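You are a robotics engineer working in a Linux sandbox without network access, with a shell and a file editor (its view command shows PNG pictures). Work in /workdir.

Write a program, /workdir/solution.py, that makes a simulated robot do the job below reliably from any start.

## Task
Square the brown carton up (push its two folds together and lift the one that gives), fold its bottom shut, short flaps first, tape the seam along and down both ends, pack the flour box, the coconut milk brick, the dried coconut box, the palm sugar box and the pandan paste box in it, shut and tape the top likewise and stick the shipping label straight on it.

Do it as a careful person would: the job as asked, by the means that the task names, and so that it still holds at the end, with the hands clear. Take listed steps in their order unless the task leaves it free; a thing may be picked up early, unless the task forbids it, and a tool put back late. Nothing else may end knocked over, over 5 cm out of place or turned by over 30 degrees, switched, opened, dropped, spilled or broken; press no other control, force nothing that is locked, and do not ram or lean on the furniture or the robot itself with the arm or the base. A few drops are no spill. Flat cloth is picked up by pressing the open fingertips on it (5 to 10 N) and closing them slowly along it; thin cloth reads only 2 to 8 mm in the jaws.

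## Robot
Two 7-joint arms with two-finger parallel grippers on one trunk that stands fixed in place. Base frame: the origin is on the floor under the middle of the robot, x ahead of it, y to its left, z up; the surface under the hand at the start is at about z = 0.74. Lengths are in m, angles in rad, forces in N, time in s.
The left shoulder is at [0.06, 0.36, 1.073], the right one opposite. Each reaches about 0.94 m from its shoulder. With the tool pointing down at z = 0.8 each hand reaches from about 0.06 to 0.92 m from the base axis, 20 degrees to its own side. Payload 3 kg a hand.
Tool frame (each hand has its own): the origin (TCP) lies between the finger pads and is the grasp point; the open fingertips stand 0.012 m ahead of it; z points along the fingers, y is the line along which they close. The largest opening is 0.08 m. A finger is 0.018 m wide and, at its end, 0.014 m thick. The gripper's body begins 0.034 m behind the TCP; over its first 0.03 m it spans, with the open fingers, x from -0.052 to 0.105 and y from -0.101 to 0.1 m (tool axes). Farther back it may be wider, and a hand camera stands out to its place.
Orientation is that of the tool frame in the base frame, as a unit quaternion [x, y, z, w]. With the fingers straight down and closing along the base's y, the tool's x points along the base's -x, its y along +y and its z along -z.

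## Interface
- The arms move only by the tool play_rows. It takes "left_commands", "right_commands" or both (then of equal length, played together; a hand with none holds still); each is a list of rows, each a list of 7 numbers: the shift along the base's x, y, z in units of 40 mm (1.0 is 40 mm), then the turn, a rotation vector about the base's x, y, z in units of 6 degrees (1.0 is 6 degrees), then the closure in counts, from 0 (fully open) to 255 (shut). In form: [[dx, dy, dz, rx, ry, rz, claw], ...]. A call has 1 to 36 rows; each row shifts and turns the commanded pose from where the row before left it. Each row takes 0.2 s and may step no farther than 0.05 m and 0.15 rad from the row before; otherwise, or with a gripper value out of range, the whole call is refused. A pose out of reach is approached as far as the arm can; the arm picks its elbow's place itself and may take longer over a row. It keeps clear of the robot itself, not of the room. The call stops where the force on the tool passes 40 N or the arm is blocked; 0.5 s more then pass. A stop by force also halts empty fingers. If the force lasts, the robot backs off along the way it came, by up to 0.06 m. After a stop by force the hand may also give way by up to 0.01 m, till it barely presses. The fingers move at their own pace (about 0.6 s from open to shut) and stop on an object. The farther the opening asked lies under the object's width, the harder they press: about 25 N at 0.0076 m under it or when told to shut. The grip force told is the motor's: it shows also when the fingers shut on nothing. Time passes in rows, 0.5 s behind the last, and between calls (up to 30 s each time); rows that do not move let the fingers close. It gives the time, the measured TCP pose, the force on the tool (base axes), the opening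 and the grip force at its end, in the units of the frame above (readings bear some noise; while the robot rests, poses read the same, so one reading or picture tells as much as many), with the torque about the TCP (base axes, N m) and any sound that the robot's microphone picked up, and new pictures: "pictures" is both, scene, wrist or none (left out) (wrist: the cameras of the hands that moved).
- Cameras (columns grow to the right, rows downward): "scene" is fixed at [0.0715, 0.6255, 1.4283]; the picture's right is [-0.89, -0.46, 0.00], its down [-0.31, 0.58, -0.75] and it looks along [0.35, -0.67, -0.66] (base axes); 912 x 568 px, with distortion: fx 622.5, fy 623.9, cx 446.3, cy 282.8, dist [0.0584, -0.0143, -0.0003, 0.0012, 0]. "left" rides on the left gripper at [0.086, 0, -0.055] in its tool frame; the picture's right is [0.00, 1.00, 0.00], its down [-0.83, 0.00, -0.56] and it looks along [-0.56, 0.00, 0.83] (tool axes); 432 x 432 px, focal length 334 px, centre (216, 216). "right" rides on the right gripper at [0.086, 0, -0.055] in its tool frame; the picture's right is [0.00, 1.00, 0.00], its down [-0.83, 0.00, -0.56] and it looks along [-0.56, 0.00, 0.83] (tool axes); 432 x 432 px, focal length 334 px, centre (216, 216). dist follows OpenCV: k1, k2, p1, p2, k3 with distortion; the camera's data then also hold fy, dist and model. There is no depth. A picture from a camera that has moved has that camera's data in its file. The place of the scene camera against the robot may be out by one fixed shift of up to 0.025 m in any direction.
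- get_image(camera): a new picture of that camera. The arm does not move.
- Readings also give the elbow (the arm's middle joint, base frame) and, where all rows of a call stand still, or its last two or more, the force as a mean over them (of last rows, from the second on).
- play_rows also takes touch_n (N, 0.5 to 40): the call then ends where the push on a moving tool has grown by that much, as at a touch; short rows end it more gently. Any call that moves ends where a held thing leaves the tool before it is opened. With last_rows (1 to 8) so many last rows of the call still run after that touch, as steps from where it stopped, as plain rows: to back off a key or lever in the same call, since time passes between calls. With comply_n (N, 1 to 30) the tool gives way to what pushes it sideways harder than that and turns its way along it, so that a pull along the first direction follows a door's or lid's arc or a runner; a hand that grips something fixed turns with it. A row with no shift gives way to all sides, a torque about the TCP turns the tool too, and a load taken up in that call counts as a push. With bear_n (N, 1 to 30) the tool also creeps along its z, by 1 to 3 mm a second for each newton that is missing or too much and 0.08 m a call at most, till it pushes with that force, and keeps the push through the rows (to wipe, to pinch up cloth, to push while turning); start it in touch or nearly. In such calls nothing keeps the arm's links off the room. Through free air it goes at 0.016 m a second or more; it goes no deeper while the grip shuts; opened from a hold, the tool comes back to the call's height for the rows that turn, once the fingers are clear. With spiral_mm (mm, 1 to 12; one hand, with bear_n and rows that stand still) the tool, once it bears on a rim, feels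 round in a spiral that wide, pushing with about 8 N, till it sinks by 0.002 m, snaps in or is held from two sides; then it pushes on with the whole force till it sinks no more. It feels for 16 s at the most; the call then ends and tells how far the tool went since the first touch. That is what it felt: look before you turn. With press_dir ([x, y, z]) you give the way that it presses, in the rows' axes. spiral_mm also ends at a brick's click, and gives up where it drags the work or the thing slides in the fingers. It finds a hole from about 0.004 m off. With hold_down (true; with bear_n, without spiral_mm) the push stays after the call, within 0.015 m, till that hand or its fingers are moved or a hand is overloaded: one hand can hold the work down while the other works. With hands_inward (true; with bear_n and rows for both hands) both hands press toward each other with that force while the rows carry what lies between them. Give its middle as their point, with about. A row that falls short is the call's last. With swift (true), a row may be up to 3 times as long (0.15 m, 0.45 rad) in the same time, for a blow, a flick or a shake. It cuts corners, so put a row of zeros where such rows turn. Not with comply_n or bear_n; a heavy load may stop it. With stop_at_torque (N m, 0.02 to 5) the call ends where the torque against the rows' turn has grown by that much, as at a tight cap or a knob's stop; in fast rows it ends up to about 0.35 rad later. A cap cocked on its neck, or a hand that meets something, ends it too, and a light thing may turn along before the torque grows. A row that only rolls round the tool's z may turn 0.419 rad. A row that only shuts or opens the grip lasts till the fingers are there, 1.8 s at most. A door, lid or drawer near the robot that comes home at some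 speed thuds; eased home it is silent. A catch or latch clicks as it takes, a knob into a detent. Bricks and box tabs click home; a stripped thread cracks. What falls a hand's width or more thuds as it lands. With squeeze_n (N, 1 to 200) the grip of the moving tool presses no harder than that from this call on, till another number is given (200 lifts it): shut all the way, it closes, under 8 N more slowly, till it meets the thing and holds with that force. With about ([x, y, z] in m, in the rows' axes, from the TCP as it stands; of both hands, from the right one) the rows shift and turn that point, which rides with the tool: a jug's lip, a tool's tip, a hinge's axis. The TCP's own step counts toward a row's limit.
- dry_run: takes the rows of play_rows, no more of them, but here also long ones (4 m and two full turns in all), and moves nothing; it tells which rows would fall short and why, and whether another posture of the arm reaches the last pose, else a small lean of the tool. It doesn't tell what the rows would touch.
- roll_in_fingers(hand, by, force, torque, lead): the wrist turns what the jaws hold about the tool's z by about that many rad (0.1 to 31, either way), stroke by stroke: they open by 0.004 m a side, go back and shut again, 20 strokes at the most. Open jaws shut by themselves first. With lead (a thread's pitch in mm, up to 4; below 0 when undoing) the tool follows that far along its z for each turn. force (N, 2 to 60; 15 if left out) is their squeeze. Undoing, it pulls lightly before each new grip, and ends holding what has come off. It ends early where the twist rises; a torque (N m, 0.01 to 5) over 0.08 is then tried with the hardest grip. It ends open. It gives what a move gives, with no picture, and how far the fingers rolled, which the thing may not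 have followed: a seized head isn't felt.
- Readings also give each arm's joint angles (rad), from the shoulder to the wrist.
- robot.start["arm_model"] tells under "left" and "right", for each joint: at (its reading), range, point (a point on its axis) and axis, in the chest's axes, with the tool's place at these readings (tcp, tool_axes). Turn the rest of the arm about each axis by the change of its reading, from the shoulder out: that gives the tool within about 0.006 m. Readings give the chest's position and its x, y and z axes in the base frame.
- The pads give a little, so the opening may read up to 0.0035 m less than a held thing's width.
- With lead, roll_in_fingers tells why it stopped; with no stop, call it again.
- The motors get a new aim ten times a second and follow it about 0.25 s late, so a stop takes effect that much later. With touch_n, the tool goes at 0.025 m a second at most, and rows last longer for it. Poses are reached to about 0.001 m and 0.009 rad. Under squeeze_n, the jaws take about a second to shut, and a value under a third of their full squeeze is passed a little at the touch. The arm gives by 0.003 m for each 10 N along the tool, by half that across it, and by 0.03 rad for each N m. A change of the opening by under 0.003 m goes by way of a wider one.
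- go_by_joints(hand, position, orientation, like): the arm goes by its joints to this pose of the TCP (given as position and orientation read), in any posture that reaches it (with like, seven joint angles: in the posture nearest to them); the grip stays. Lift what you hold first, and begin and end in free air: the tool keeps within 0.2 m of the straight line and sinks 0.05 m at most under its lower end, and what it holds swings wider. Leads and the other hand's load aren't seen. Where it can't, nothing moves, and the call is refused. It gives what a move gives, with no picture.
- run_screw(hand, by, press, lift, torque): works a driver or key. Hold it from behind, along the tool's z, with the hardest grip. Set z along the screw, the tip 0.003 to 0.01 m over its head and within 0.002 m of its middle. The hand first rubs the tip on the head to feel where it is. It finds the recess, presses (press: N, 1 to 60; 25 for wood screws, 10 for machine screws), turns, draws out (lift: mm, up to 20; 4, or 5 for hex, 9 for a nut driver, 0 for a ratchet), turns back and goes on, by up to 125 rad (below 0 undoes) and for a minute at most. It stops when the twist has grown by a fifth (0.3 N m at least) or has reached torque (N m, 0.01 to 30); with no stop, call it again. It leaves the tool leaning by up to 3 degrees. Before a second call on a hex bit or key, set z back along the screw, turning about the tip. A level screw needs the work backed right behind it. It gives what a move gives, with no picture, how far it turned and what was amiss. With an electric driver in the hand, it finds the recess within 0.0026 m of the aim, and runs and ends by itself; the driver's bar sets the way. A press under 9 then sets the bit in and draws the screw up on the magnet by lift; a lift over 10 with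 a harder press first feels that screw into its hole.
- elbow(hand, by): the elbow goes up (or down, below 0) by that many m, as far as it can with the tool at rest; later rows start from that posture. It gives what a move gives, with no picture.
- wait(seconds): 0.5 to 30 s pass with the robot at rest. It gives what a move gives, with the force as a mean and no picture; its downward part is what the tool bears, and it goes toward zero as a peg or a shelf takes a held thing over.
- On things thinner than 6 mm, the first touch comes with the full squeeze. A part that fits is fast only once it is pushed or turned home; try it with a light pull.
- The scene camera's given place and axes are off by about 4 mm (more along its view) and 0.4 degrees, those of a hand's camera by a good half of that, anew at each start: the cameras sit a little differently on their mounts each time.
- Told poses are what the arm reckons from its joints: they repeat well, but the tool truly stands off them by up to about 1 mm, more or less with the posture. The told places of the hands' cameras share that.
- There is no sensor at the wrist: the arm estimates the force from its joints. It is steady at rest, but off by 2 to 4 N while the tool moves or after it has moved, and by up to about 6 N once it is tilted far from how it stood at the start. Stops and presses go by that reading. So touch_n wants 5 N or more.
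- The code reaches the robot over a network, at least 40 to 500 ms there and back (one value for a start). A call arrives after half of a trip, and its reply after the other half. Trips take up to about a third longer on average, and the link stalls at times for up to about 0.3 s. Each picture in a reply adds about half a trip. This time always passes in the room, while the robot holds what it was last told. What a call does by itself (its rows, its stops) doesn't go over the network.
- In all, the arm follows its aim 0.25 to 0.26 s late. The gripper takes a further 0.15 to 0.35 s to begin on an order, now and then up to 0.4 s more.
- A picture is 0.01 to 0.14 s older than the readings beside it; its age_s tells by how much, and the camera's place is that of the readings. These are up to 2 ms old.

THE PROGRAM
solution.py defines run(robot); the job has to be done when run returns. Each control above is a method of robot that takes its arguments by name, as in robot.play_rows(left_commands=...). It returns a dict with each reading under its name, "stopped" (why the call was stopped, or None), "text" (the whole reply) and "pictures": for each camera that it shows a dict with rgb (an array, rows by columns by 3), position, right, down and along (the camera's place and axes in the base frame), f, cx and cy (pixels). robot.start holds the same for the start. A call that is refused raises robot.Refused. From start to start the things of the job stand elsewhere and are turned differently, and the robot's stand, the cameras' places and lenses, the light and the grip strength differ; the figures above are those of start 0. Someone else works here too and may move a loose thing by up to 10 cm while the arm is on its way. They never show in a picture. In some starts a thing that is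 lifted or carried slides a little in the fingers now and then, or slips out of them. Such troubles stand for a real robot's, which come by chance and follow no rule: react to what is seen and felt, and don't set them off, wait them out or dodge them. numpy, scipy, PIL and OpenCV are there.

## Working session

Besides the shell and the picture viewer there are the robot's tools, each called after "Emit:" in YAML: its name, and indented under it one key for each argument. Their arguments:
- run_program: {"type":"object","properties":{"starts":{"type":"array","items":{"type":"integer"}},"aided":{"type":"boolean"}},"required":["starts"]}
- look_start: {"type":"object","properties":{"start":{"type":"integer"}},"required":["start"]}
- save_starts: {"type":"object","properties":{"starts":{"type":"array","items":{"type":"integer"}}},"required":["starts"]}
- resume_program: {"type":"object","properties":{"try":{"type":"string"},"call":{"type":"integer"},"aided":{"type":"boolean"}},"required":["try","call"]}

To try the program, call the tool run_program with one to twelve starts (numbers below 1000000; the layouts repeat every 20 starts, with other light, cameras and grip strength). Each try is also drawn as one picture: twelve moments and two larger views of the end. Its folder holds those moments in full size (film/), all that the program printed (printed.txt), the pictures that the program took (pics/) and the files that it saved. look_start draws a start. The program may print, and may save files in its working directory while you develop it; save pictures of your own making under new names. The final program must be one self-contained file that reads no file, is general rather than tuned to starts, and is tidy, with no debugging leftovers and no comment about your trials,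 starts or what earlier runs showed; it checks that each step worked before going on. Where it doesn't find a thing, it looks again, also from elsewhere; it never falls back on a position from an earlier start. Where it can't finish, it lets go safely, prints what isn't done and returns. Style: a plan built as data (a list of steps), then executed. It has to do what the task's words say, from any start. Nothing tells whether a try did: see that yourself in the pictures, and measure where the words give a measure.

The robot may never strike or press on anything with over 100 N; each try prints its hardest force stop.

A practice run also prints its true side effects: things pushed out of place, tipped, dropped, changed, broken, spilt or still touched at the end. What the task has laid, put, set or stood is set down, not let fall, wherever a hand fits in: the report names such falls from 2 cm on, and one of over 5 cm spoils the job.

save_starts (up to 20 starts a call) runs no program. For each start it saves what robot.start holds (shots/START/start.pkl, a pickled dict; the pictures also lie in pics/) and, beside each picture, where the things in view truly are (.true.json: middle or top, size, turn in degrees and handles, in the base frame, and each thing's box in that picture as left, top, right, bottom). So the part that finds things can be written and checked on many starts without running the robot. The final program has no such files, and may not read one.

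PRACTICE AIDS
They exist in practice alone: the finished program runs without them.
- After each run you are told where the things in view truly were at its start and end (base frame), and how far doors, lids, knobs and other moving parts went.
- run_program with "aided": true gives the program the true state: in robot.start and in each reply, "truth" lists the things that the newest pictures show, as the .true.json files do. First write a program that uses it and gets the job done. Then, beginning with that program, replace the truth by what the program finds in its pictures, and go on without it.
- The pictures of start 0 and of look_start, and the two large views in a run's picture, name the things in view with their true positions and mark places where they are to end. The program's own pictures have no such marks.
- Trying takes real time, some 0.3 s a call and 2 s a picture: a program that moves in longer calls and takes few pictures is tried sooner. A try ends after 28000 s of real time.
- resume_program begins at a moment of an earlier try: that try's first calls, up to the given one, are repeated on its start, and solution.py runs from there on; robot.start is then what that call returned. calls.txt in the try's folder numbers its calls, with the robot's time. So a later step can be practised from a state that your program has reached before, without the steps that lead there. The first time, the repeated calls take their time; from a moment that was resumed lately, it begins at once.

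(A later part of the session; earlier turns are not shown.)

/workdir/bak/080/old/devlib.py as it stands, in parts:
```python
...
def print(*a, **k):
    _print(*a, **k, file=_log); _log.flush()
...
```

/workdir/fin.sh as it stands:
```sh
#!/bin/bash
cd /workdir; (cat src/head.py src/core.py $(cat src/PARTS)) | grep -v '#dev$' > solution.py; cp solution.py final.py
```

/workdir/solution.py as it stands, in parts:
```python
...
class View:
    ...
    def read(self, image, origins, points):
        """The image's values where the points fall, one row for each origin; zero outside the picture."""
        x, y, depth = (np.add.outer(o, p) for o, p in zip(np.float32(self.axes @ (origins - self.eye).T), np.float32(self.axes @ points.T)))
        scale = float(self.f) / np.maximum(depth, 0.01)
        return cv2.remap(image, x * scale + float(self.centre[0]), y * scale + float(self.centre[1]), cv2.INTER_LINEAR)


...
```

```bash
cd /workdir; cat src/bench.py; sed -n 1,200p mock.py
```

```text
SIDES = (('left', -1), ('right', 1))
PARKED = {'left': A([0.40, 0.33, 1.08]), 'right': A([0.42, -0.42, 1.08])}
SHOULDER = {'left': A([0.06, 0.36, 1.073]), 'right': A([0.06, -0.36, 1.073])}
WRIST = 0.207                                 # the wrist behind the TCP
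TIGHTEST, WIDEST = 0.31, 0.76                 # how near to its shoulder and how far from it a wrist gets with ease
EASY_POSTURE = (0, -0.4, 0, 2.5, 0, 1.0, 0)
HANDY = A([0.48, -0.10])                      # where both arms work on the carton with most ease
LEAST_SCORE = {'carton': 0.15, 'gun': 0.9, 'fallen gun': 0.7, 'label': 0.8, 'pusher': 0.55, 'roller': 0.35, **dict.fromkeys(BOXES, 0.62)}
LEAFLET_SLOPE = 63


def hand_hull(pose, opening):
    """Points on the outside of a hand at this pose."""
    points = [(x, y * (opening / 2 + out), z) for x in (-0.009, 0.009) for y in (-1, 1) for out, z in ((0, TIP), (0.014, TIP), (0.026, -0.025))]
    points += [(x * (0.032 if abs(y) < 0.06 else 0.02), y, z) for x in (-1, 1) for y in np.linspace(-0.102, 0.102, 9) for z in (-0.037, -0.11)]
    points += [(-0.052, y, z) for y in (-0.018, 0.018) for z in (-0.05, -0.088)]
    points += [(x, y, z) for x in (0.08, 0.11) for y in (-0.013, 0.013) for z in (-0.055, -0.085)]
    points += [(x, y, -0.155) for x in (-0.028, 0.028) for y in (0.075, 0.105)]
    points += ring((0, 0, -0.15), 0.05, 8) + ring((0, 0, -0.21), 0.06, 8)
    return pose[0] + A(points) @ pose[1].T


def wrist_hull(h, pose):
    """Points on the underside of the wrist's housing, which lies toward the shoulder and stands out toward the other arm."""
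    p, z, points = pose[0], pose[1][:, 2], []
    for swivel in (-20, 0, 20):
        inward = turn(z, swivel) @ tool(z, SHOULDER[h] - p)[:, 0]
        across = np.cross(inward, z) * np.sign(SHOULDER[h][1])
        points += [p - z * WRIST + inward * 0.088 + across * aside + (z * cd(a) + inward * sd(a)) * 0.06
                   for aside in (-0.05, 0, 0.045, 0.09, 0.13) for a in (-45, 0, 30, 60, 90)]
    return A(points)


def arm_span(h, p, R):
    """How far the wrist is from its shoulder at this pose."""
    return np.linalg.norm(p - R[:, 2] * WRIST - SHOULDER[h])


def unfolded(h, p, R):
    """The pose, moved outward where the arm cannot fold as tightly as it would take."""
    wrist = p - R[:, 2] * WRIST - SHOULDER[h]
    needed = math.sqrt(max(TIGHTEST ** 2 - wrist[2] ** 2, 0))
    return p + A([*wrist[:2], 0]) * max(0, needed / np.linalg.norm(wrist[:2]) - 1), R


def distance(points, place, middle, length, width, height):
    """How far each set of points keeps from a block that stands at place; below zero inside it."""
    beyond = np.abs((points - place[:3]) @ turn(UP, place[3]) - [*middle, 0]) - [length / 2, width / 2, height]
    return (np.linalg.norm(np.maximum(beyond, 0), axis=-1) + np.minimum(beyond.max(-1), 0)).min(-1)


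def wrist_yaw(R):
    """How far a hand is turned about the vertical, counted through the middle of the wrist's range."""
    x, y, z, w = Rot.from_matrix(R @ DOWN.T).as_quat()
    return wrap(2 * math.degrees(math.atan2(z, w)) - 35) + 35


class Bench(Arms):
    """What is known of the things on the table, how to look at them and how to get about between them."""

    def __init__(self, robot):
        super().__init__(robot)
        self.offsets = {h: [] for h in HANDS}
        self.places, self.sizes = {}, dict(BOXES)     # a place is (x, y, z, yaw)
        self.front, self.back = 0.25, 0.67            # the table's edge and the leaflet's foot, until they are seen
        self.roll, self.rolled_from, self.shear, self.flaps = 0, 0, 2, [[0, 0], [0, 0]]
        self.held, self.holder, self.troubled = None, None, False
        self.let_go_at = None                         # where the hand was when a box last left it
        self.packed = {}                              # for each box in the carton: from and to along its length, and the height of its top
        self.latest = None, None                      # when the carton was last measured, and the views of it

    def carton(self):
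        """Its middle, the direction along it to the right and the direction across it, away from the robot."""
        x, y, _, yaw = self.places['carton']
        return A([x, y, TABLE + STAND[self.roll]]), heading(yaw), heading(yaw + 90)

    def carton_top(self):
        if self.roll == 0:
            return TABLE + 2 * BOARD + WIDTH * sd(self.shear)
        return TABLE + STAND[self.roll] + RIM + BOARD + FLAP * cd(self.flaps[self.roll > 0][1])

    def blocks(self, without=()):
        """The things in the way as (place, middle, length, width, height)."""
        parts = {'label': [((FEEDER_BEHIND, 0), *FEEDER), ((0, 0), *LABEL, FEEDER[2])],
                 'gun': [((0, 0), 0.13, 0.024, 0.042), (ROLL[:2], 0.105, 0.105, 0.058), ((0.21, -0.005), 0.08, 0.085, 0.058)],
                 'pusher': [((0, 0), 0.068, 0.058, 0.047), ((0, 0), 0.028, 0.028, 0.082)],
                 'carton': [((0, 0), LENGTH + 2 * BOARD, WIDTH + 2 * BOARD, self.carton_top() - TABLE)],
                 **{name: [((0, 0), *size)] for name, size in self.sizes.items() if name not in self.packed}}
        return [(self.places[name], *part) for name in parts if name in self.places and name not in without for part in parts[name]]

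    def room(self, points, blocks):
        """The least distance of each set of points from the blocks and the leaflet."""
        room = ((self.back - points[..., 0]) * sd(LEAFLET_SLOPE) + (points[..., 2] - TABLE) * cd(LEAFLET_SLOPE)).min(-1)
        for block in blocks:
            room = np.minimum(room, distance(points, *block))
        return room

    def room_by_carton(self, points, spots, yaw):
        """The same for the carton alone, as it would stand at each of these spots."""
        size = LENGTH + 2 * BOARD, WIDTH + 2 * BOARD, self.carton_top() - TABLE
        return A([distance(points, A([*spot[:2], TABLE, yaw]), (0, 0), *size) for spot in spots])

    def route(self, h, p, R, closure=None):
        """Waypoints to a pose through the free air over the carton and short of the shelf."""
        height = self.carton_top() + (0.08 if self.held else 0.055)

        def climb(q, R):
            x = min(q[0], self.back - 0.07 + min(-0.05, 0.25 * R[0, 2]))
            steps = (q[0], q[1], max(q[2], 0.91)), (x, q[1], max(q[2], 0.98)), (x, q[1], max(q[2], height, 0.98))
            return [unfolded(h, A(step), R)[0] for step in steps]

        closure = self.c[h] if closure is None else closure
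        if np.linalg.norm(p - self.p[h]) < 0.06 and angle_between(R, self.R[h]) < 45:
            return [(p, R, closure)] * 4
        up, down = climb(self.p[h], self.R[h]), climb(p, R)[::-1]
        midway = turn(UP, (wrist_yaw(self.R[h]) + wrist_yaw(R)) / 2) @ DOWN
        return [*((q, None) for q in up), ((up[-1] + down[0]) / 2, midway, closure), *((q, R) for q in down), (p, R)]

    def travel(self, closure=None, roughly=False, **poses):
        step, spin = (0.03, 0.1) if self.held else (0.048, 0.145)
        self.path(**{h: self.route(h, *pose, closure) for h, pose in poses.items()}, step=step, spin=spin, hold=1, roughly=roughly)

    def make_way_for(self, h):
        other = HANDS[h == 'left']
        if np.linalg.norm(self.p[other] - PARKED[other]) > 0.03:
            self.travel(0, **{other: (PARKED[other], DOWN)})

    def untwist(self, h):
        self.travel(None if self.held else 0, True, **{h: (PARKED[h], DOWN)})
        self.jump(h, PARKED[h], DOWN, EASY_POSTURE)

    def ease(self):
        """Untwists an arm whose joints have wandered toward their ends."""
        for h in HANDS:
            if not self.held and (np.abs(self.joints(h)[[0, 2, 4]]) > [1.7, 1.3, 1.6]).any():
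                self.untwist(h)
                note('   eased', h)  #dev

    def view(self, h):
        view = View(self.picture(h), self.offsets[h], self.width(h) > 0.079)
        snap(self, h, view)  #dev
        return view

    def look(self, **poses):
        self.travel(0, True, **poses)
        return [self.view(h) for h in poses]

    def shape(self, name):
        if name in BOXES:
            return box_shape(name, self.sizes[name])
        return carton_shape(self.roll, self.shear, self.flaps) if name == 'carton' else gun_shape() if name == 'gun' else label_shape()

    def overview(self, left, right):
        """Both cameras over the table, each given as (eye, x of the spot that it looks at)."""
        return self.look(**{h: view_pose(eye, [x, eye[1], TABLE]) for h, (eye, x) in (('left', left), ('right', right))})

    def search(self, names, aside=0., views=()):
        """Looks over the whole table for these things; aside moves the viewpoints."""
        x = self.front + 0.16
        views = [*views, *self.overview(([x + 0.02, 0.12 + aside, 1.15], x + 0.2), ([x - 0.02, -0.45 + aside, 1.18], x + 0.1))]
        if len(views) < 4:
            views += self.overview(([x - 0.1, 0.22 + aside, 1.22], x + 0.06), ([x - 0.08, -0.16 + aside, 1.25], x + 0.1))
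        for name in names:
            swing = 90 if name in BOXES else 70
            found = [fit([view], self.shape(name), [x + 0.07, view.eye[1], TABLE, 0], 0.26, swing, 0.009) for view in views]
            self.places[name], score = max(found, key=lambda f: f[1])
            self.places[name] = vouch(self, name, self.places[name], score, 0.02)  #dev

    def survey(self):
        """Finds the table's edge, the flat carton and everything that is needed."""
        for aside in (0, 0.06, -0.06):
            poses = {'left': view_pose([0.33, 0.20 + aside, 1.22], [0.52, 0.18 + aside, TABLE]),
                     'right': view_pose([0.33, -0.14 + aside, 1.25], [0.50, -0.12 + aside, TABLE])}
            self.path(**{h: [(*pose, 0)] for h, pose in poses.items()}, hold=2, roughly=True)
            views = [self.view(h) for h in HANDS]
            self.places['carton'], score = fit(views, self.shape('carton'), [0.48, -0.03, TABLE, -90], 0.17, 30, 0.008)
            self.places['carton'] = vouch(self, 'carton', self.places['carton'], score, 0.02)  #dev
            if score > LEAST_SCORE['carton']:
                break
        require(score > LEAST_SCORE['carton'], 'the carton is not to be seen')
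        x, y = self.places['carton'][:2]
        self.front = table_edge(views[:1], (x - 0.26, x - 0.08), (y + 0.16, 0.45), -1)
        self.back = table_edge(views[1:], (self.front + 0.39, self.front + 0.47), (-0.22, -0.02), 1)
        note('front', round(self.front, 3), 'back', round(self.back, 3))  #dev
        place, score = fit(views[:1], pusher_shape(), [x, y + 0.4, TABLE, -90], 0.2, 20, 0.007)
        vouch(self, 'wooden pusher', place, score, 0.01)  #dev
        if score > LEAST_SCORE['pusher']:
            self.places['pusher'] = place
        self.search([*BOXES, 'gun', 'label'], views=views)

    def find(self, name, close_view):
        """Looks at a thing from close by, following it until it is where the last look had it."""
        for attempt in range(6):
            expected = self.places[name]
            h, pose = close_view(expected)
            views = self.look(**{h: pose})
            place, score = fit(views, self.shape(name), expected, 0.12, 90 if name in BOXES else 45, 0.006)
            if name in BOXES and score < 0.9:
                place, score = self.match_tipped(name, views, place, score)
            place = vouch(self, name, place, score, 0.005)  #dev
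            if score < LEAST_SCORE[name]:
                self.search([name], (0, 0.07, -0.07)[attempt % 3])
                continue
            self.places[name] = place
            if np.linalg.norm(place[:2] - expected[:2]) < 0.025 and abs(wrap(place[3] - expected[3], 180)) < 25:
                return place
        raise Trouble(f'the {name} is not to be seen')

    def match_tipped(self, name, views, place, score):
        """The best match of a box that may have come to lie on another face."""
        length, width, height = BOXES[name]
        best = score + 0.1
        for size in {(length, width, height), (length, height, width), (width, height, length)} - {self.sizes[name]}:
            other, other_score = fit(views, box_shape(name, size), self.places[name], 0.12, 90, 0.006)
            note('      tipped?', size, round(other_score, 2))  #dev
            if other_score > best:
                place, score, best, self.sizes[name] = other, other_score, other_score, size
        return place, score

    def match_carton(self, views):
        """Takes the carton's place from these views, or else from a look over the whole table; tells how far it has moved."""
        shape, expected = self.shape('carton'), self.places['carton']
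        found = fit(views, shape, expected, 0.02, 6, 0.004), fit(views, shape, expected, 0.11, 25, 0.008)
        place, score = max(found, key=lambda f: f[1] - 0.3 * np.linalg.norm(f[0][:2] - expected[:2]))
        place = vouch(self, 'carton', place, score, 0.003)  #dev
        if score < LEAST_SCORE['carton']:
            x = self.front + 0.16
            views = self.overview(([x - 0.08, 0.14, 1.22], x + 0.04), ([x - 0.08, -0.24, 1.22], x + 0.04))
            place, score = fit(views, shape, [x + 0.02, -0.08, *expected[2:]], 0.2, 45, 0.008)
            self.places['carton'] = place if score > LEAST_SCORE['carton'] * 0.8 else expected
            self.places['carton'] = vouch(self, 'carton', self.places['carton'], score, 0.01)  #dev
            raise Trouble('the carton is not to be seen from close by')
        self.places['carton'] = place
        return np.linalg.norm(place[:2] - expected[:2])

    def measure_carton(self, rolls=()):
        """Both hands look at the carton from over its ends; rolls: the faces that it may stand on, where that is in doubt."""
        if self.latest[0] == self.last['clock']:
            return self.latest[1]
        for _ in range(3):
            c, u, _ = self.carton()
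            over = A([*c[:2], min(self.carton_top() + 0.245, 1.14)])
            views = self.look(**{h: (over + s * u * 0.135, tool(-UP, s * u)) for h, s in SIDES})
            if rolls:
                self.roll = max(rolls, key=lambda roll: fit(views, carton_shape(roll, 90, self.flaps), self.places['carton'], 0.11, 25, 0.008)[1])
            if self.match_carton(views) < 0.04:
                break
        self.latest = self.last['clock'], views
        return views
"""kinematic stand-in for the robot: python3 - < mock.py with LAY=n"""
import traceback,os,pickle,sys,numpy as np
sys.path.insert(0,'/workdir'); import bk
from bk import M,ikb,fkb,Rot,A
os.makedirs(f'/tmp/mock_start{LAY}',exist_ok=True); os.chdir(f'/tmp/mock_start{LAY}')
G={}; exec(open('/workdir/solution.py').read(),G)
Lay=pickle.load(open('/workdir/layouts.pk','rb'))[LAY]
FR=[.25,.30,.35,.30,.40,.40,.30,.35,.40,.35,.25,.35,.30,.35,.35,.30,.30,.25,.40,.30][LAY]
if 'wooden pusher' in Lay: FR=round((Lay['wooden pusher']['centre'][0]-.203)*20)/20
def tr(n,d):
    t=Lay.get(n); return A([*t['centre'][:2],.74,t['yaw']]) if t else A(d)
P={n:tr(n,[FR+.25,.2,.74,0]) for n in G['BOXES']}; P['label']=tr('shipping label',0)+[0,0,0,90]
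P['carton']=tr('brown carton',[FR+.15,P['flour box'][1]-.19,.74,-90]); t=Lay.get('red tape gun')
P['gun']=A([*t['handles'][0][:2],.74,t['yaw']]) if t else A([FR+.15,P['carton'][1]-.42,.74,10])
P['wooden pusher']=0
W=[None]; CUR=[None]; _b=G['begin']
def begin(b,n,t): W[0]=b; CUR[0]=t.replace('pack the ',''); _b(b,n,t)
G['begin']=begin
BX=lambda w:[([0,0,-.0735],[.02,.102,.0365]),([0,0,-.0735],[.032,.06,.0365]),([-.041,0,-.069],[.011,.018,.019]),([.095,0,-.07],[.015,.013,.015]),([0,0,-.19],[.045,.045,.09]),([0,w/2+.01,-.012],[.009,.01,.024]),([0,-w/2-.01,-.012],[.009,.01,.024])]
class R:
    class Refused(Exception): pass
    def __init__(s):
        s.q={h:M[h]['at'][None].copy() for h in ('left','right')}; s.pose={h:[a[0] for a in fkb(h,s.q[h])[:2]] for h in s.q}; s.w={h:.08 for h in s.q}; s.t=0; s.worst={}; s.start=s.reply()
    def reply(s,stopped=None):
        r=dict(clock=s.t,stopped=stopped,text='heard: rip rip rip snap',pictures={h:{} for h in s.q})
        for h in s.q: r.update({h+'_position':s.pose[h][0],h+'_orientation':Rot.from_matrix(s.pose[h][1]).as_quat(),h+'_ft_force':[0,12 if h=='left' else -12,0],h+'_gripper_width':s.w[h],h+'_finger_force':0,h+'_joint angles':s.q[h][0]})
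        return r
    def play_rows(s,touch_n=None,**k):
        hs=[h for h in s.q if k.get(h+'_commands')]; N=len(k[hs[0]+'_commands'])
        f=[x for x in traceback.extract_stack() if x.name not in ('path','go','by','both','travel','look','call','grip','play_rows','find')][-1]; at=f.name[:9]+':'+str(f.lineno)
        def rec(h,kind,v,p):
            key=(G['STEP'][0],h[0],at,kind[0])
            if v<s.worst.get(key,(9,))[0]: s.worst[key]=(v,kind,p.round(2))
        for i in range(N):
            for h in hs:
                r=k[h+'_commands'][i]
                assert np.linalg.norm(r[:3])*.04<=.05 and np.radians(np.linalg.norm(r[3:6])*6)<=.15,r
                p,Rm=s.pose[h]; p=p+A(r[:3])*.04; Rm=Rot.from_rotvec(np.radians(A(r[3:6])*6)).as_matrix()@Rm; s.pose[h]=[p,Rm]; s.w[h]=.08*(1-r[6]/255)
                if np.linalg.norm(r[:3])>.3 or np.linalg.norm(r[3:6])>.4 or i%3==0 or i==N-1:
                    s.q[h],e,mg=ikb(h,p[None],Rm[None],s.q[h],it=6); lo,hi=M[h]['range'].T; j=np.minimum(s.q[h][0]-lo,hi-s.q[h][0]).argmin()+1
                    rec(h,f'j{j}',-e[0]*10 if e[0]>.004 else mg[0],p)
                    Pj=fkb(h,s.q[h])[2][0]; balls=[(p-Rm[:,2]*d,.058) for d in (.12,.16,.2,.25)]+[(Pj[4],.07),(Pj[3],.09),(p+Rm@[.095,0,-.07],.02),(p+Rm@[0,.08,-.07],.04),(p+Rm@[0,-.08,-.07],.04)]
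                    rec(h,'shelf',min(np.linalg.norm(np.maximum([FR+.44-q[0],1.23-q[2],q[1]-.12],0))-r_ for q,r_ in balls)-.01,p)
                    b=W[0]
                    if b and len(b.places)>8:
                        skip=['carton']+[n for n in b.places if n in (b.held,)]+(['gun'] if 'gun' in at else [])+([CUR[0]] if G['STEP'][0] in range(12,17) else [])+(['label'] if 'label' in at or 'take_lab' in at else [])
                        rec(h,'things',b.room(G['hand_hull'](s.pose[h],s.w[h]),b.blocks(skip))-.001,p)
            if np.linalg.norm(s.pose['left'][0]-s.pose['right'][0])<.33:
                for h,o in (('left','right'),('right','left')):
                    q=(G['hand_hull'](s.pose[h],s.w[h])-s.pose[o][0])@s.pose[o][1]
                    rec('both','hands',min((lambda d:np.linalg.norm(np.maximum(d,0),axis=1)+np.minimum(d.max(1),0))(np.abs(q-c)-e).min() for c,e in BX(s.w[o]))-.006,s.pose[h][0])
        for h in hs:
            p,Rm=s.pose[h]
            if np.linalg.norm(fkb(h,s.q[h])[0][0]-p)>.03 or G['angle_between'](fkb(h,s.q[h])[1][0],Rm)>8: s.q[h]=bk.best(h,[(p,Rm)],24)[0][1]
        s.t+=.7+.2*N
        return s.reply('touch as was asked' if touch_n==7 else None)
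    def go_by_joints(s,hand,position,orientation,like):
        Rm=Rot.from_quat(orientation).as_matrix(); s.pose[hand]=[A(position),Rm]; s.q[hand]=ikb(hand,A(position)[None],Rm[None],A(like,float)[None],it=30)[0]; s.t+=5; return s.reply()
    def dry_run(s,**k): return s.reply()
    def elbow(s,**k): return s.reply()
    def wait(s,seconds): s.t+=seconds; return s.reply()
    def get_image(s,camera): return s.reply()
class V:
    def __init__(s,*a): s.eye=np.zeros(3)
seen=set()
def vouch(b,name,place,score,tol):
    if name not in seen: seen.add(name); return P[name]
    return place
def shear(b,angles,r=0):
    c,u=b.base(); t=c+u*.07+G['UP']*.07; b.look(right=G['view_pose'](t+np.cross(u,G['UP'])*.2+G['UP']*.27,t,-u)); b.shear=52 if 2 in angles else 90
G.update(View=V,fit=lambda v,sh,pl,*a,**k:(A(pl,float),1.),table_edge=lambda v,xs,ys,side:FR+.425*(side>0),vouch=vouch,snap=lambda *a:0,require=lambda *a:0); G['Folder'].measure_shear=shear; G['Taper'].taped=lambda b:(b.measure_carton(),1)[1]
G['Taper'].roller_offset=lambda b,w:0.
r=R(); G['run'](r)
pickle.dump(({k:v for k,v in r.worst.items() if v[0]<0},FR,r.t,[l.strip().replace('spot ','').replace('variant ','').replace(' room ','/').replace(' ',',') for l in open('log.txt') if 'spot' in l or 'variant' in l]),open(f'/tmp/mockres{LAY}.pk','wb'))
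```

```bash
cd /workdir; ./fin.sh; wc solution.py; python3 - <<'EOF'
import ast,builtins,re,collections
s=open('solution.py').read(); t=ast.parse(s)
defs=set(); uses=collections.Counter()
for n in ast.walk(t):
    if isinstance(n,(ast.FunctionDef,ast.ClassDef)): defs.add(n.name)
    if isinstance(n,ast.Name):
        if isinstance(n.ctx,ast.Store): defs.add(n.id)
        else: uses[n.id]+=1
    if isinstance(n,ast.Attribute) and isinstance(n.ctx,ast.Load): uses[n.attr]+=0; uses['.'+n.attr]+=1
    if isinstance(n,ast.arg): defs.add(n.arg)
    if isinstance(n,ast.alias): defs.add(n.asname or n.name)
    if isinstance(n,ast.ExceptHandler) and n.name: defs.add(n.name)
print('undefined',[u for u in uses if uses[u] and u[0]!='.' and u not in defs and not hasattr(builtins,u)])
print('unused',[d for d in defs if not uses[d] and not uses['.'+d] and f"'{d}'" not in s])
meths={n.name for n in ast.walk(t) if isinstance(n,ast.FunctionDef)}|{n.attr for n in ast.walk(t) if isinstance(n,ast.Attribute) and isinstance(n.ctx,ast.Store)}|defs
print('self?',{n.attr for n in ast.walk(t) if isinstance(n,ast.Attribute) and isinstance(n.value,ast.Name) and n.value.id in('self','worker') and n.attr not in meths})
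print(max(map(len,s.split('\n'))), re.findall(r'open\(|pickle|truth|#dev|note\(',s))
EOF
sed -n 1,8p solution.py; grep -v '#dev$' src/pack.py
```

```text
 1829 13086 98839 solution.py
undefined []
unused ['_']
self? set()
165 []
"""Sets up a carton, packs five boxes in it, tapes it and labels it, with two arms.

The job is the list PLAN at the end of this file. Each step names a skill of the worker. A skill looks with the hands' cameras
before it acts, checks its result by sight, force or sound, and raises Trouble if it has not worked; it is then tried again.
Lengths are in metres, angles in degrees and forces in newtons. A pose is (position, rotation matrix) in the base frame.
"""
import contextlib
import itertools


GRIP_DEPTH = 0.002                            # the TCP under the top of a box
PITCH = 8                                     # the hand leans toward its back in the carton, so that its camera fits in
OFF_CENTRE = 0.0195                           # the TCP from the carton's middle
PACKING_ORDER = list(BOXES)
SURELY_INSIDE, MAYBE_INSIDE = 0.75, 0.45       # scores of a box seen in the carton
SET_AT, PUSHED_TO = 0.031, 0.082              # a box for an end is set down and then pushed this far from the middle
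DEEPEST = 0.783                               # any deeper, the wrist would meet the flaps


def over_box(place, size, yaw, lean, pitch, shift, rise, up=0.):
    """A hand at a box; shift moves it along the box, as far as the carton allows, and rise makes the grip shallower."""
    R = turn(UP, yaw) @ DOWN
    at = A([*place[:2], place[2] + size[2] - GRIP_DEPTH - 0.0005 * max(0, abs(lean) - 12) + rise + up]) - R[:, 0] * max(shift, size[0] / 2 - 0.056)
    return at, turn(R[:, 0], lean) @ R @ turn([0, 1, 0], pitch)


class Packer(Taper):
    """Packs the boxes."""

    rearranged = False                        # whether the fingers have been after the present box in the carton
    failed_grasps = failed_shoves = ()        # what has been tried in vain to get hold of it

    def opening(self, name):
        return min(0.08, self.sizes[name][1] + 0.013)

    def tried_in_vain(self, name):
        """The ways in which the hand has failed to take a box from where it lies now."""
        return [way for at, way in self.failed_grasps if np.linalg.norm(at[:2] - self.places[name][:2]) < 0.015]

    def grasps(self, name, spots):
        """Ways to take a box, as (hand, yaw, lean, pitch, shift, rise), with their room and merit for each spot of the carton."""
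        place, size, tried = self.places[name], self.sizes[name], self.tried_in_vain(name)
        blocks = self.blocks([name, 'carton', *PACKING_ORDER[:PACKING_ORDER.index(name)]])
        for shifts, rises in (([0], [0]), ([0, -0.014, 0.012, 0.022], [0, 0.006])):
            ways = [(h, wrap(place[3] + flip - 35) + 35, *rest) for h, s in SIDES if s * place[1] < 0.06 for flip in (0, 180)
                    for rest in itertools.product(range(-18, 19, 6), (PITCH, PITCH - 7, PITCH + 6), shifts, rises) if abs(rest[0]) + 1000 * rest[3] < 19]
            poses = [over_box(place, size, *way[1:]) for way in ways]
            hulls = A([np.vstack([hand_hull(pose, self.opening(name)), wrist_hull(way[0], pose)]) for way, pose in zip(ways, poses)])
            yaw, lean, pitch, shift, rise = A([way[1:] for way in ways]).T
            strain = np.abs(yaw - [10 if way[0] == 'left' else 30 for way in ways])
            reach = A([arm_span(way[0], *pose) for way, pose in zip(ways, poses)])
            failed = A([any(way[2] == old[2] and abs(way[1] - old[1]) < 30 for old in tried) for way in ways])
            cost = (0.00002 * (strain + lean ** 2) + 0.001 * np.maximum(0, strain - 125) + 0.0002 * np.abs(pitch - PITCH) + 0.002 * failed
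                    + 0.2 * np.abs(shift) + 0.4 * rise + 0.5 * np.maximum(0, reach - WIDEST) + 0.1 * np.maximum(0, TIGHTEST - reach))
            room = self.room(hulls, blocks)
            best = np.argsort(cost - np.minimum(room, 0.01))[:60]
            if room[best[0]] > 0.005:
                break
        by_carton = self.room_by_carton(hulls[best], spots, self.places['carton'][3])
        room = np.minimum(room[best], by_carton - 0.008 * len(tried))
        return [ways[k] for k in best], room, np.minimum(room, 0.01) - cost[best]

    def best_grasp(self, name):
        ways, room, merit = self.grasps(name, [self.places['carton']])
        return ways[merit.argmax()], room[0, merit.argmax()]

    def make_room(self, name):
        """Moves the carton where it is least in the way of taking this box, and of taking the later ones."""
        def merit(spots):
            now, *later = (self.grasps(other, spots)[2].max(1) for other in PACKING_ORDER[PACKING_ORDER.index(name):])
            return 1.5 * now + 0.2 * np.sum(np.clip(later, -0.01, 0.004), axis=0)

        self.move_carton(-90, 90, TOP_UP, TOP_UP, 0.38, merit)
        self.measure_carton()

    def beside_carton(self, point):
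        """How far a point lies outside the carton's walls, seen from above."""
        c, u, far = self.carton()
        return max(abs((point[:3] - c) @ u) - LENGTH / 2, abs((point[:3] - c) @ far) - WIDTH / 2)

    def over(self, point):
        """A place for the hand above a point: low enough for the shelf, and beside the carton high enough for its flaps."""
        return A([*point[:2], 0.91 if self.beside_carton(point) > 0.11 else 0.955])

    def find_box(self, name):
        def close_view(place):
            h = self.best_grasp(name)[0][0]
            self.make_way_for(h)
            R = turn(UP, np.clip(wrap(place[3], 180), -70, 70)) @ DOWN
            return h, (self.over(place) + R[:, 0] * 0.02, R)

        self.places[name][2] = TABLE
        return self.find(name, close_view)

    def close_on(self, h, name, pose, squeeze):
        """Comes down round a box with open fingers and grips it."""
        size = self.sizes[name]
        blocked = self.go(h, *pose, step=0.005, touch_n=8)
        require(not blocked or self.p[h][2] < self.places[name][2] + size[2] + 0.0055, f'something is in the way of the {name}')
        self.grip(h, 255, squeeze_n=squeeze)
        require(-0.009 < self.width(h) - size[1] < 0.012, f'the fingers have missed the {name}')
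        self.held, self.holder, self.taken_at = name, h, (self.p[h], self.R[h])

    def plan_shove(self, h, name, direction, length, by_top):
        """Shut fingers that push a box from behind or draw it by its top: how good that is, the way it goes and their pose."""
        place, size, blocks = self.places[name], self.sizes[name], self.blocks([name])
        n, outline = heading(place[3] + direction), place[:3] + A(spread(UP * 0.02, *size[:2], rim=True)) @ turn(UP, place[3]).T
        d = n * length
        clear = min(self.room(outline + d * k, blocks) for k in (0.25, 0.5, 0.75, 1)) > min(self.room(outline, blocks) - 0.002, 0.004)
        if not clear or (outline + d)[:, 0].min() < self.front + 0.015:
            return -1, d, None, by_top

        def pose(attitude):
            R = over_box(place, size, *attitude, 0, 0)[1]
            tips = A([(x, y, z) for x in (-0.009, 0.009) for y in (-0.015, 0.015) for z in (0, -0.015)]) @ R.T
            if by_top:
                return place[:3] + UP * (size[2] - tips[:, 2].min()) - n * (size[1] / 2 - 0.013) - R[:, 2] * TIP, R
            return place[:3] + UP * (size[2] - 0.015) - n * (size[direction // 90 % 2] / 2 + 0.006 + max(tips @ n)) - R[:, 2] * TIP, R

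        yaws = [yaw for yaw in wrap(place[3], 90) + A([-90, 0, 90]) if yaw > -105]
        attitudes = A(list(itertools.product(yaws, (0, -10, 10, -18, 18), (0, -12, 12))))
        hulls = A([np.vstack([hand_hull(pose(a), 0), wrist_hull(h, pose(a))]) for a in attitudes])
        hand_room = self.room(np.concatenate([hulls, hulls + d / 2, hulls + d], axis=1), blocks)
        reach = A([max(arm_span(h, p, R), arm_span(h, p + d, R)) for p, R in map(pose, attitudes)])
        ease = (np.minimum(hand_room - 0.004, 0) - 0.3 * np.maximum(0, reach - WIDEST - 0.02)
                - 0.000004 * (np.abs(attitudes[:, 0] - 20) + np.sum(attitudes[:, 1:] ** 2, axis=1)))
        self.places[name] = place + [*d, 0]
        room, self.places[name] = self.best_grasp(name)[1], place
        failed = sum(n @ old > 0.9 and by_top == old_by_top for old, old_by_top in self.failed_shoves)
        return min(room, 0.012) - 0.04 * length + 2 * ease.max() - 0.004 * by_top - 0.008 * failed, d, pose(attitudes[ease.argmax()]), by_top

    def shove_clear(self, name):
        """Shoves a box out of a tight spot, or over from its end."""
        (h, *_), room = self.best_grasp(name)
        if self.sizes[name][2] > 0.06:
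            shoves, room = [(90, 0.08, False), (270, 0.08, False)], -0.01
        else:
            shoves = [*itertools.product(range(0, 360, 90), (0.025, 0.05, 0.08), [False]), *itertools.product(range(0, 360, 45), (0.025, 0.05), [True])]
        rating, d, pose, by_top = max((self.plan_shove(h, name, *shove) for shove in shoves), key=lambda plan: plan[0])
        if rating < room:
            return
        self.failed_shoves += ((unit(d), by_top),)
        self.make_way_for(h)
        self.travel(255, True, **{h: (self.over(pose[0]), pose[1])})
        self.raise_elbow(h)
        if not self.reaches(**{h: [pose, (pose[0] + d, None)]}):
            return
        self.go(h, pose[0] + UP * (0.012 if by_top else 0.027), step=0.02, hold=2, squeeze_n=8)
        if by_top:
            require(self.by(h, -UP * 0.02, step=0.002, touch_n=5), f'the {name} is not under the fingertips')
            self.path(**{h: [(self.p[h] - UP * 0.003, None), (self.p[h] - UP * 0.003 + d, None)]}, step=0.004, hold=2)
        else:
            require(not self.go(h, pose[0], step=0.005, touch_n=8), f'there is no room to push the {name}')
            self.by(h, d + unit(d) * 0.006, step=0.005, touch_n=14)
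        self.by(h, UP * 0.06 - unit(d) * 0.004, step=0.015)
        before, self.places[name] = self.places[name], self.places[name] + [*d, 0]
        if (self.find_box(name) - before)[:3] @ unit(d) > 0.01:
            self.failed_shoves = ()

    def take_box(self, name, squeeze):
        if self.best_grasp(name)[1] < (0.009 if self.tried_in_vain(name) else 0.001) or abs(self.places['carton'][3] + 90) > 8:
            self.make_room(name)
        self.find_box(name)
        for _ in range(2):
            if self.sizes[name][2] > 0.06 or self.best_grasp(name)[1] < (0.004 if self.tried_in_vain(name) else 0):
                self.shove_clear(name)
        place, size = self.places[name], self.sizes[name]
        (h, *way), room = self.best_grasp(name)
        require(size[2] < 0.06, f'the {name} stands on end')
        require(room > -0.008 or self.troubled, f'there is no room to take the {name}')
        self.failed_grasps += ((place.copy(), (h, *way)),)
        self.make_way_for(h)
        self.ease()
        above = over_box(place, size, *way, self.over(place)[2] - place[2] - size[2])
        if np.linalg.norm(self.p[h] - above[0]) > 0.08:
            self.travel(**{h: above})
        midway = turn(UP, (wrist_yaw(self.R[h]) + wrist_yaw(above[1])) / 2) @ DOWN
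        self.path(**{h: [(None, midway), (*unfolded(h, *above), claw(self.opening(name))), over_box(place, size, *way, 0.05)]}, step=0.03)
        self.raise_elbow(h)
        if room > 0.004:
            self.go(h, *over_box(place, size, *way, 0.022), step=0.015)
        self.close_on(h, name, over_box(place, size, *way), squeeze)
        self.path(**{h: [(self.p[h] + UP * 0.035, None), unfolded(h, self.p[h] + UP * 0.075, self.R[h])]}, step=0.008)
        self.failed_grasps = self.failed_shoves = ()
        return h

    def put_box_back(self):
        h, (p, R) = self.holder, self.taken_at
        self.travel(**{h: (p + UP * 0.04, R)})
        self.go(h, p, step=0.004, touch_n=6)
        self.grip(h, claw(self.opening(self.held)))
        self.held, self.let_go_at = None, self.pos(h)

    def inside(self, end, height, back=0.):
        """A hand in the open carton; end runs from -1 to 1 as far as it gets along the carton."""
        c, u, far = self.carton()
        R = turn(far, -8 * end) @ tool(-UP * cd(PITCH) - far * sd(PITCH), -far)
        return A([*c[:2], max(height, DEEPEST)]) + far * (OFF_CENTRE - back) + u * end * 0.023, R

    def surface(self, low, high):
        """The highest of the boxes in this stretch of the carton's length, or else its floor, which is thicker toward the ends."""
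        floor = TABLE + BOARD * (1 + (max(-low, high) > 0.06))
        return max([floor, *(top for start, end, top in self.packed.values() if start < high and end > low)])

    def middle_spot(self, name):
        """Where a box for the middle goes: onto the one that lies there, or else so near to the lower end that the next can slide across."""
        under = [(top, (start + end) / 2) for start, end, top in self.packed.values() if start < 0 < end]
        if under or len(self.packed) < 2:
            return np.clip(max(under)[1], -0.009, 0.009) if under else 0.
        side = min((-1, 1), key=lambda side: self.surface(side * PUSHED_TO, side * PUSHED_TO))
        edge = min([abs(e) for start, end, _ in self.packed.values() for e in (start, end) if e * side > 0], default=0)
        return side * np.clip(edge - self.sizes[name][1] / 2 - 0.017, 0, 0.014)

    def floor(self, name, side):
        """The height at which a box comes to rest in the middle (side 0) or on its way to an end."""
        half = self.sizes[name][1] / 2 - 0.004
        low, high = sorted((side * SET_AT, side * PUSHED_TO)) if side else [self.middle_spot(name)] * 2
        return self.surface(low - half, high + half)

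    def reach_in(self, h, closure=None):
        brim = self.carton()[0][2] + RIM + FLAP
        self.travel(closure, **{h: self.inside(0, brim + 0.07, 0.012)})
        self.raise_elbow(h)
        way_in = [self.inside(0, brim - down, back) for down, back in ((-0.01, 0.012), (0.05, 0.007), (0.06, -0.002), (0.085, -0.002))]
        require(not self.path(**{h: way_in}, step=0.005, touch_n=15), 'the hand does not go into the carton')
        self.go(h, *self.inside(0, brim - 0.09), step=0.012)

    def draw_out(self, h):
        brim, clear = self.carton()[0][2] + RIM + FLAP, self.p[h][2] + 0.025
        self.path(**{h: [self.inside(0, clear), self.inside(0, max(clear, brim - 0.06)), self.inside(0, brim + 0.06, 0.008)]}, step=0.02)

    def set_down(self, h, name, side):
        size = self.sizes[name]
        top, along = self.floor(name, side) + size[2], side * SET_AT if side else self.middle_spot(name)
        end = side or along / 0.025
        way = [self.inside(side, top + 0.012)] if side else [self.inside(0, top + 0.008), self.inside(end, top + 0.008)]
        self.path(**{h: way}, step=0.012, hold=1)
        self.go(h, *self.inside(end, self.surface(along, along) + size[2] - 0.006), step=0.002, touch_n=5)
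        self.held, self.let_go_at = None, self.pos(h)
        self.grip(h, claw(size[1] + (0.014 if side else 0.006)))
        level = self.p[h][2] > top - 0.015
        self.go(h, self.p[h] - self.R[h][:, 2] * 0.026 + (UP - self.carton()[2]) * 0.003, step=0.01)
        if side and level:
            self.push_aside(h, top, side)

    def push_aside(self, h, top, side):
        """The shut fingers come down behind a box and push it to the end of the carton as they open."""
        self.go(h, *self.inside(0, top + TIP + 0.012), step=0.01)
        self.grip(h, 255, squeeze_n=8)
        at, upright = self.inside(0, top - 0.001)
        behind = at - self.carton()[1] * side * 0.016, upright
        self.path(**{h: [self.inside(-side, top + TIP + 0.012), self.inside(-side, top - 0.001), behind]}, step=0.008)
        spreading = [(None, None, claw(w)) for w in (0.015, 0.03, 0.045, 0.06, 0.07, 0.08, 0.08, 0.08)]
        self.path(**{h: [*spreading, (at, None)]}, step=0.004, hold=2)
        self.grip(h, claw(0.06))

    def look_inside(self, h, name):
        """Where in the carton a box matches best, on its floor or on another box, and how well."""
        c, u, far = self.carton()
        views = self.look(**{h: view_pose(c - far * 0.05 + UP * 0.38, c, -u)})
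        if np.linalg.norm(fit(views, self.shape('carton'), self.places['carton'], 0.04, 6, 0.005, 1)[0][:2] - c[:2]) > 0.009:
            self.measure_carton()
            c, u, far = self.carton()
        levels = [TABLE + 1.5 * BOARD, *(top for *_, top in self.packed.values()), *(self.floor(name, side) for side in (0, -1, 1))]
        floors = {round((level - TABLE) / 0.02): level for level in levels}.values()
        found = [fit(views, self.shape(name), [*c[:2], floor, bearing(far)], 0.1, 90, 0.006) for floor in floors]
        place, score = max(found, key=lambda f: f[1] * (self.beside_carton(f[0]) < 0))
        return place, score * (self.beside_carton(place) < 0)

    def fell_inside(self, name):
        """After trouble: finds the box again, and tells whether it lies in the carton."""
        place, score, at = None, 0, self.let_go_at
        if at is not None and self.beside_carton(at) < 0.05:
            place, score = self.look_inside('right', name)
            if score > (MAYBE_INSIDE if self.beside_carton(at) < 0 and at[2] < self.carton_top() else SURELY_INSIDE):
                self.places[name] = place
                return True
        if at is not None:
            self.places[name][:2] = at[:2]
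        try:
            if self.beside_carton(self.find_box(name)) > 0:
                self.let_go_at = None
                return False
        except Trouble:
            if score <= MAYBE_INSIDE:
                raise
        self.places[name] = place if score > MAYBE_INSIDE else self.look_inside('right', name)[0]
        return True

    def rearrange(self, name, squeeze, side):
        """Brings a box that has fallen into the carton to its place, as far as the fingers get at it."""
        c, u, far = self.carton()
        place, size = self.places[name], self.sizes[name]
        along, askew, top = (place[:3] - c) @ u, abs(wrap(place[3] - bearing(far), 180)), place[2] + size[2]
        within_fingers = abs(along) < 0.04 and (side or abs(along) > 0.012 or askew > 8)
        if askew > 28 or not within_fingers and not (side and abs(along) < PUSHED_TO - 0.012):
            return
        self.make_way_for('right')
        self.reach_in('right', 0)
        if within_fingers:
            end = np.clip(along / 0.023, -1, 1)
            self.go('right', *self.inside(end, top + TIP + 0.008), step=0.012)
            self.close_on('right', name, self.inside(end, top - GRIP_DEPTH), squeeze)
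            self.by('right', UP * 0.012, step=0.004)
            self.set_down('right', name, side)
        else:
            self.push_aside('right', top, int(np.sign(along)))
        self.draw_out('right')
        self.places[name] = self.look_inside('right', name)[0]

    def pack(self, name, squeeze, at_an_end):
        if self.held and self.beside_carton(self.taken_at[0]) > 0:
            self.put_box_back()
        if not self.held and (self.troubled or not self.packed):
            self.measure_carton()
        side = min((-1, 1, 0), key=lambda side: self.floor(name, side) + 0.03 * (bool(side) != at_an_end))
        if self.troubled and not self.held and self.fell_inside(name):
            if not self.rearranged:
                self.rearranged = True
                self.rearrange(name, squeeze, side)
        else:
            h = self.holder if self.held else self.take_box(name, squeeze)
            self.reach_in(h)
            self.set_down(h, name, side)
            self.draw_out(h)
            self.places[name], score = self.look_inside(h, name)
            require(score > MAYBE_INSIDE, f'the {name} is not to be seen in the carton')
        c, u, _ = self.carton()
        place, size = self.places[name], self.sizes[name]
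        along, half = (place[:3] - c) @ u, np.abs(u @ turn(UP, place[3]))[:2] @ size[:2] / 2
        self.packed[name] = along - half, along + half, place[2] + size[2]
        self.let_go_at, self.rearranged, self.failed_grasps, self.failed_shoves = None, False, (), ()
```

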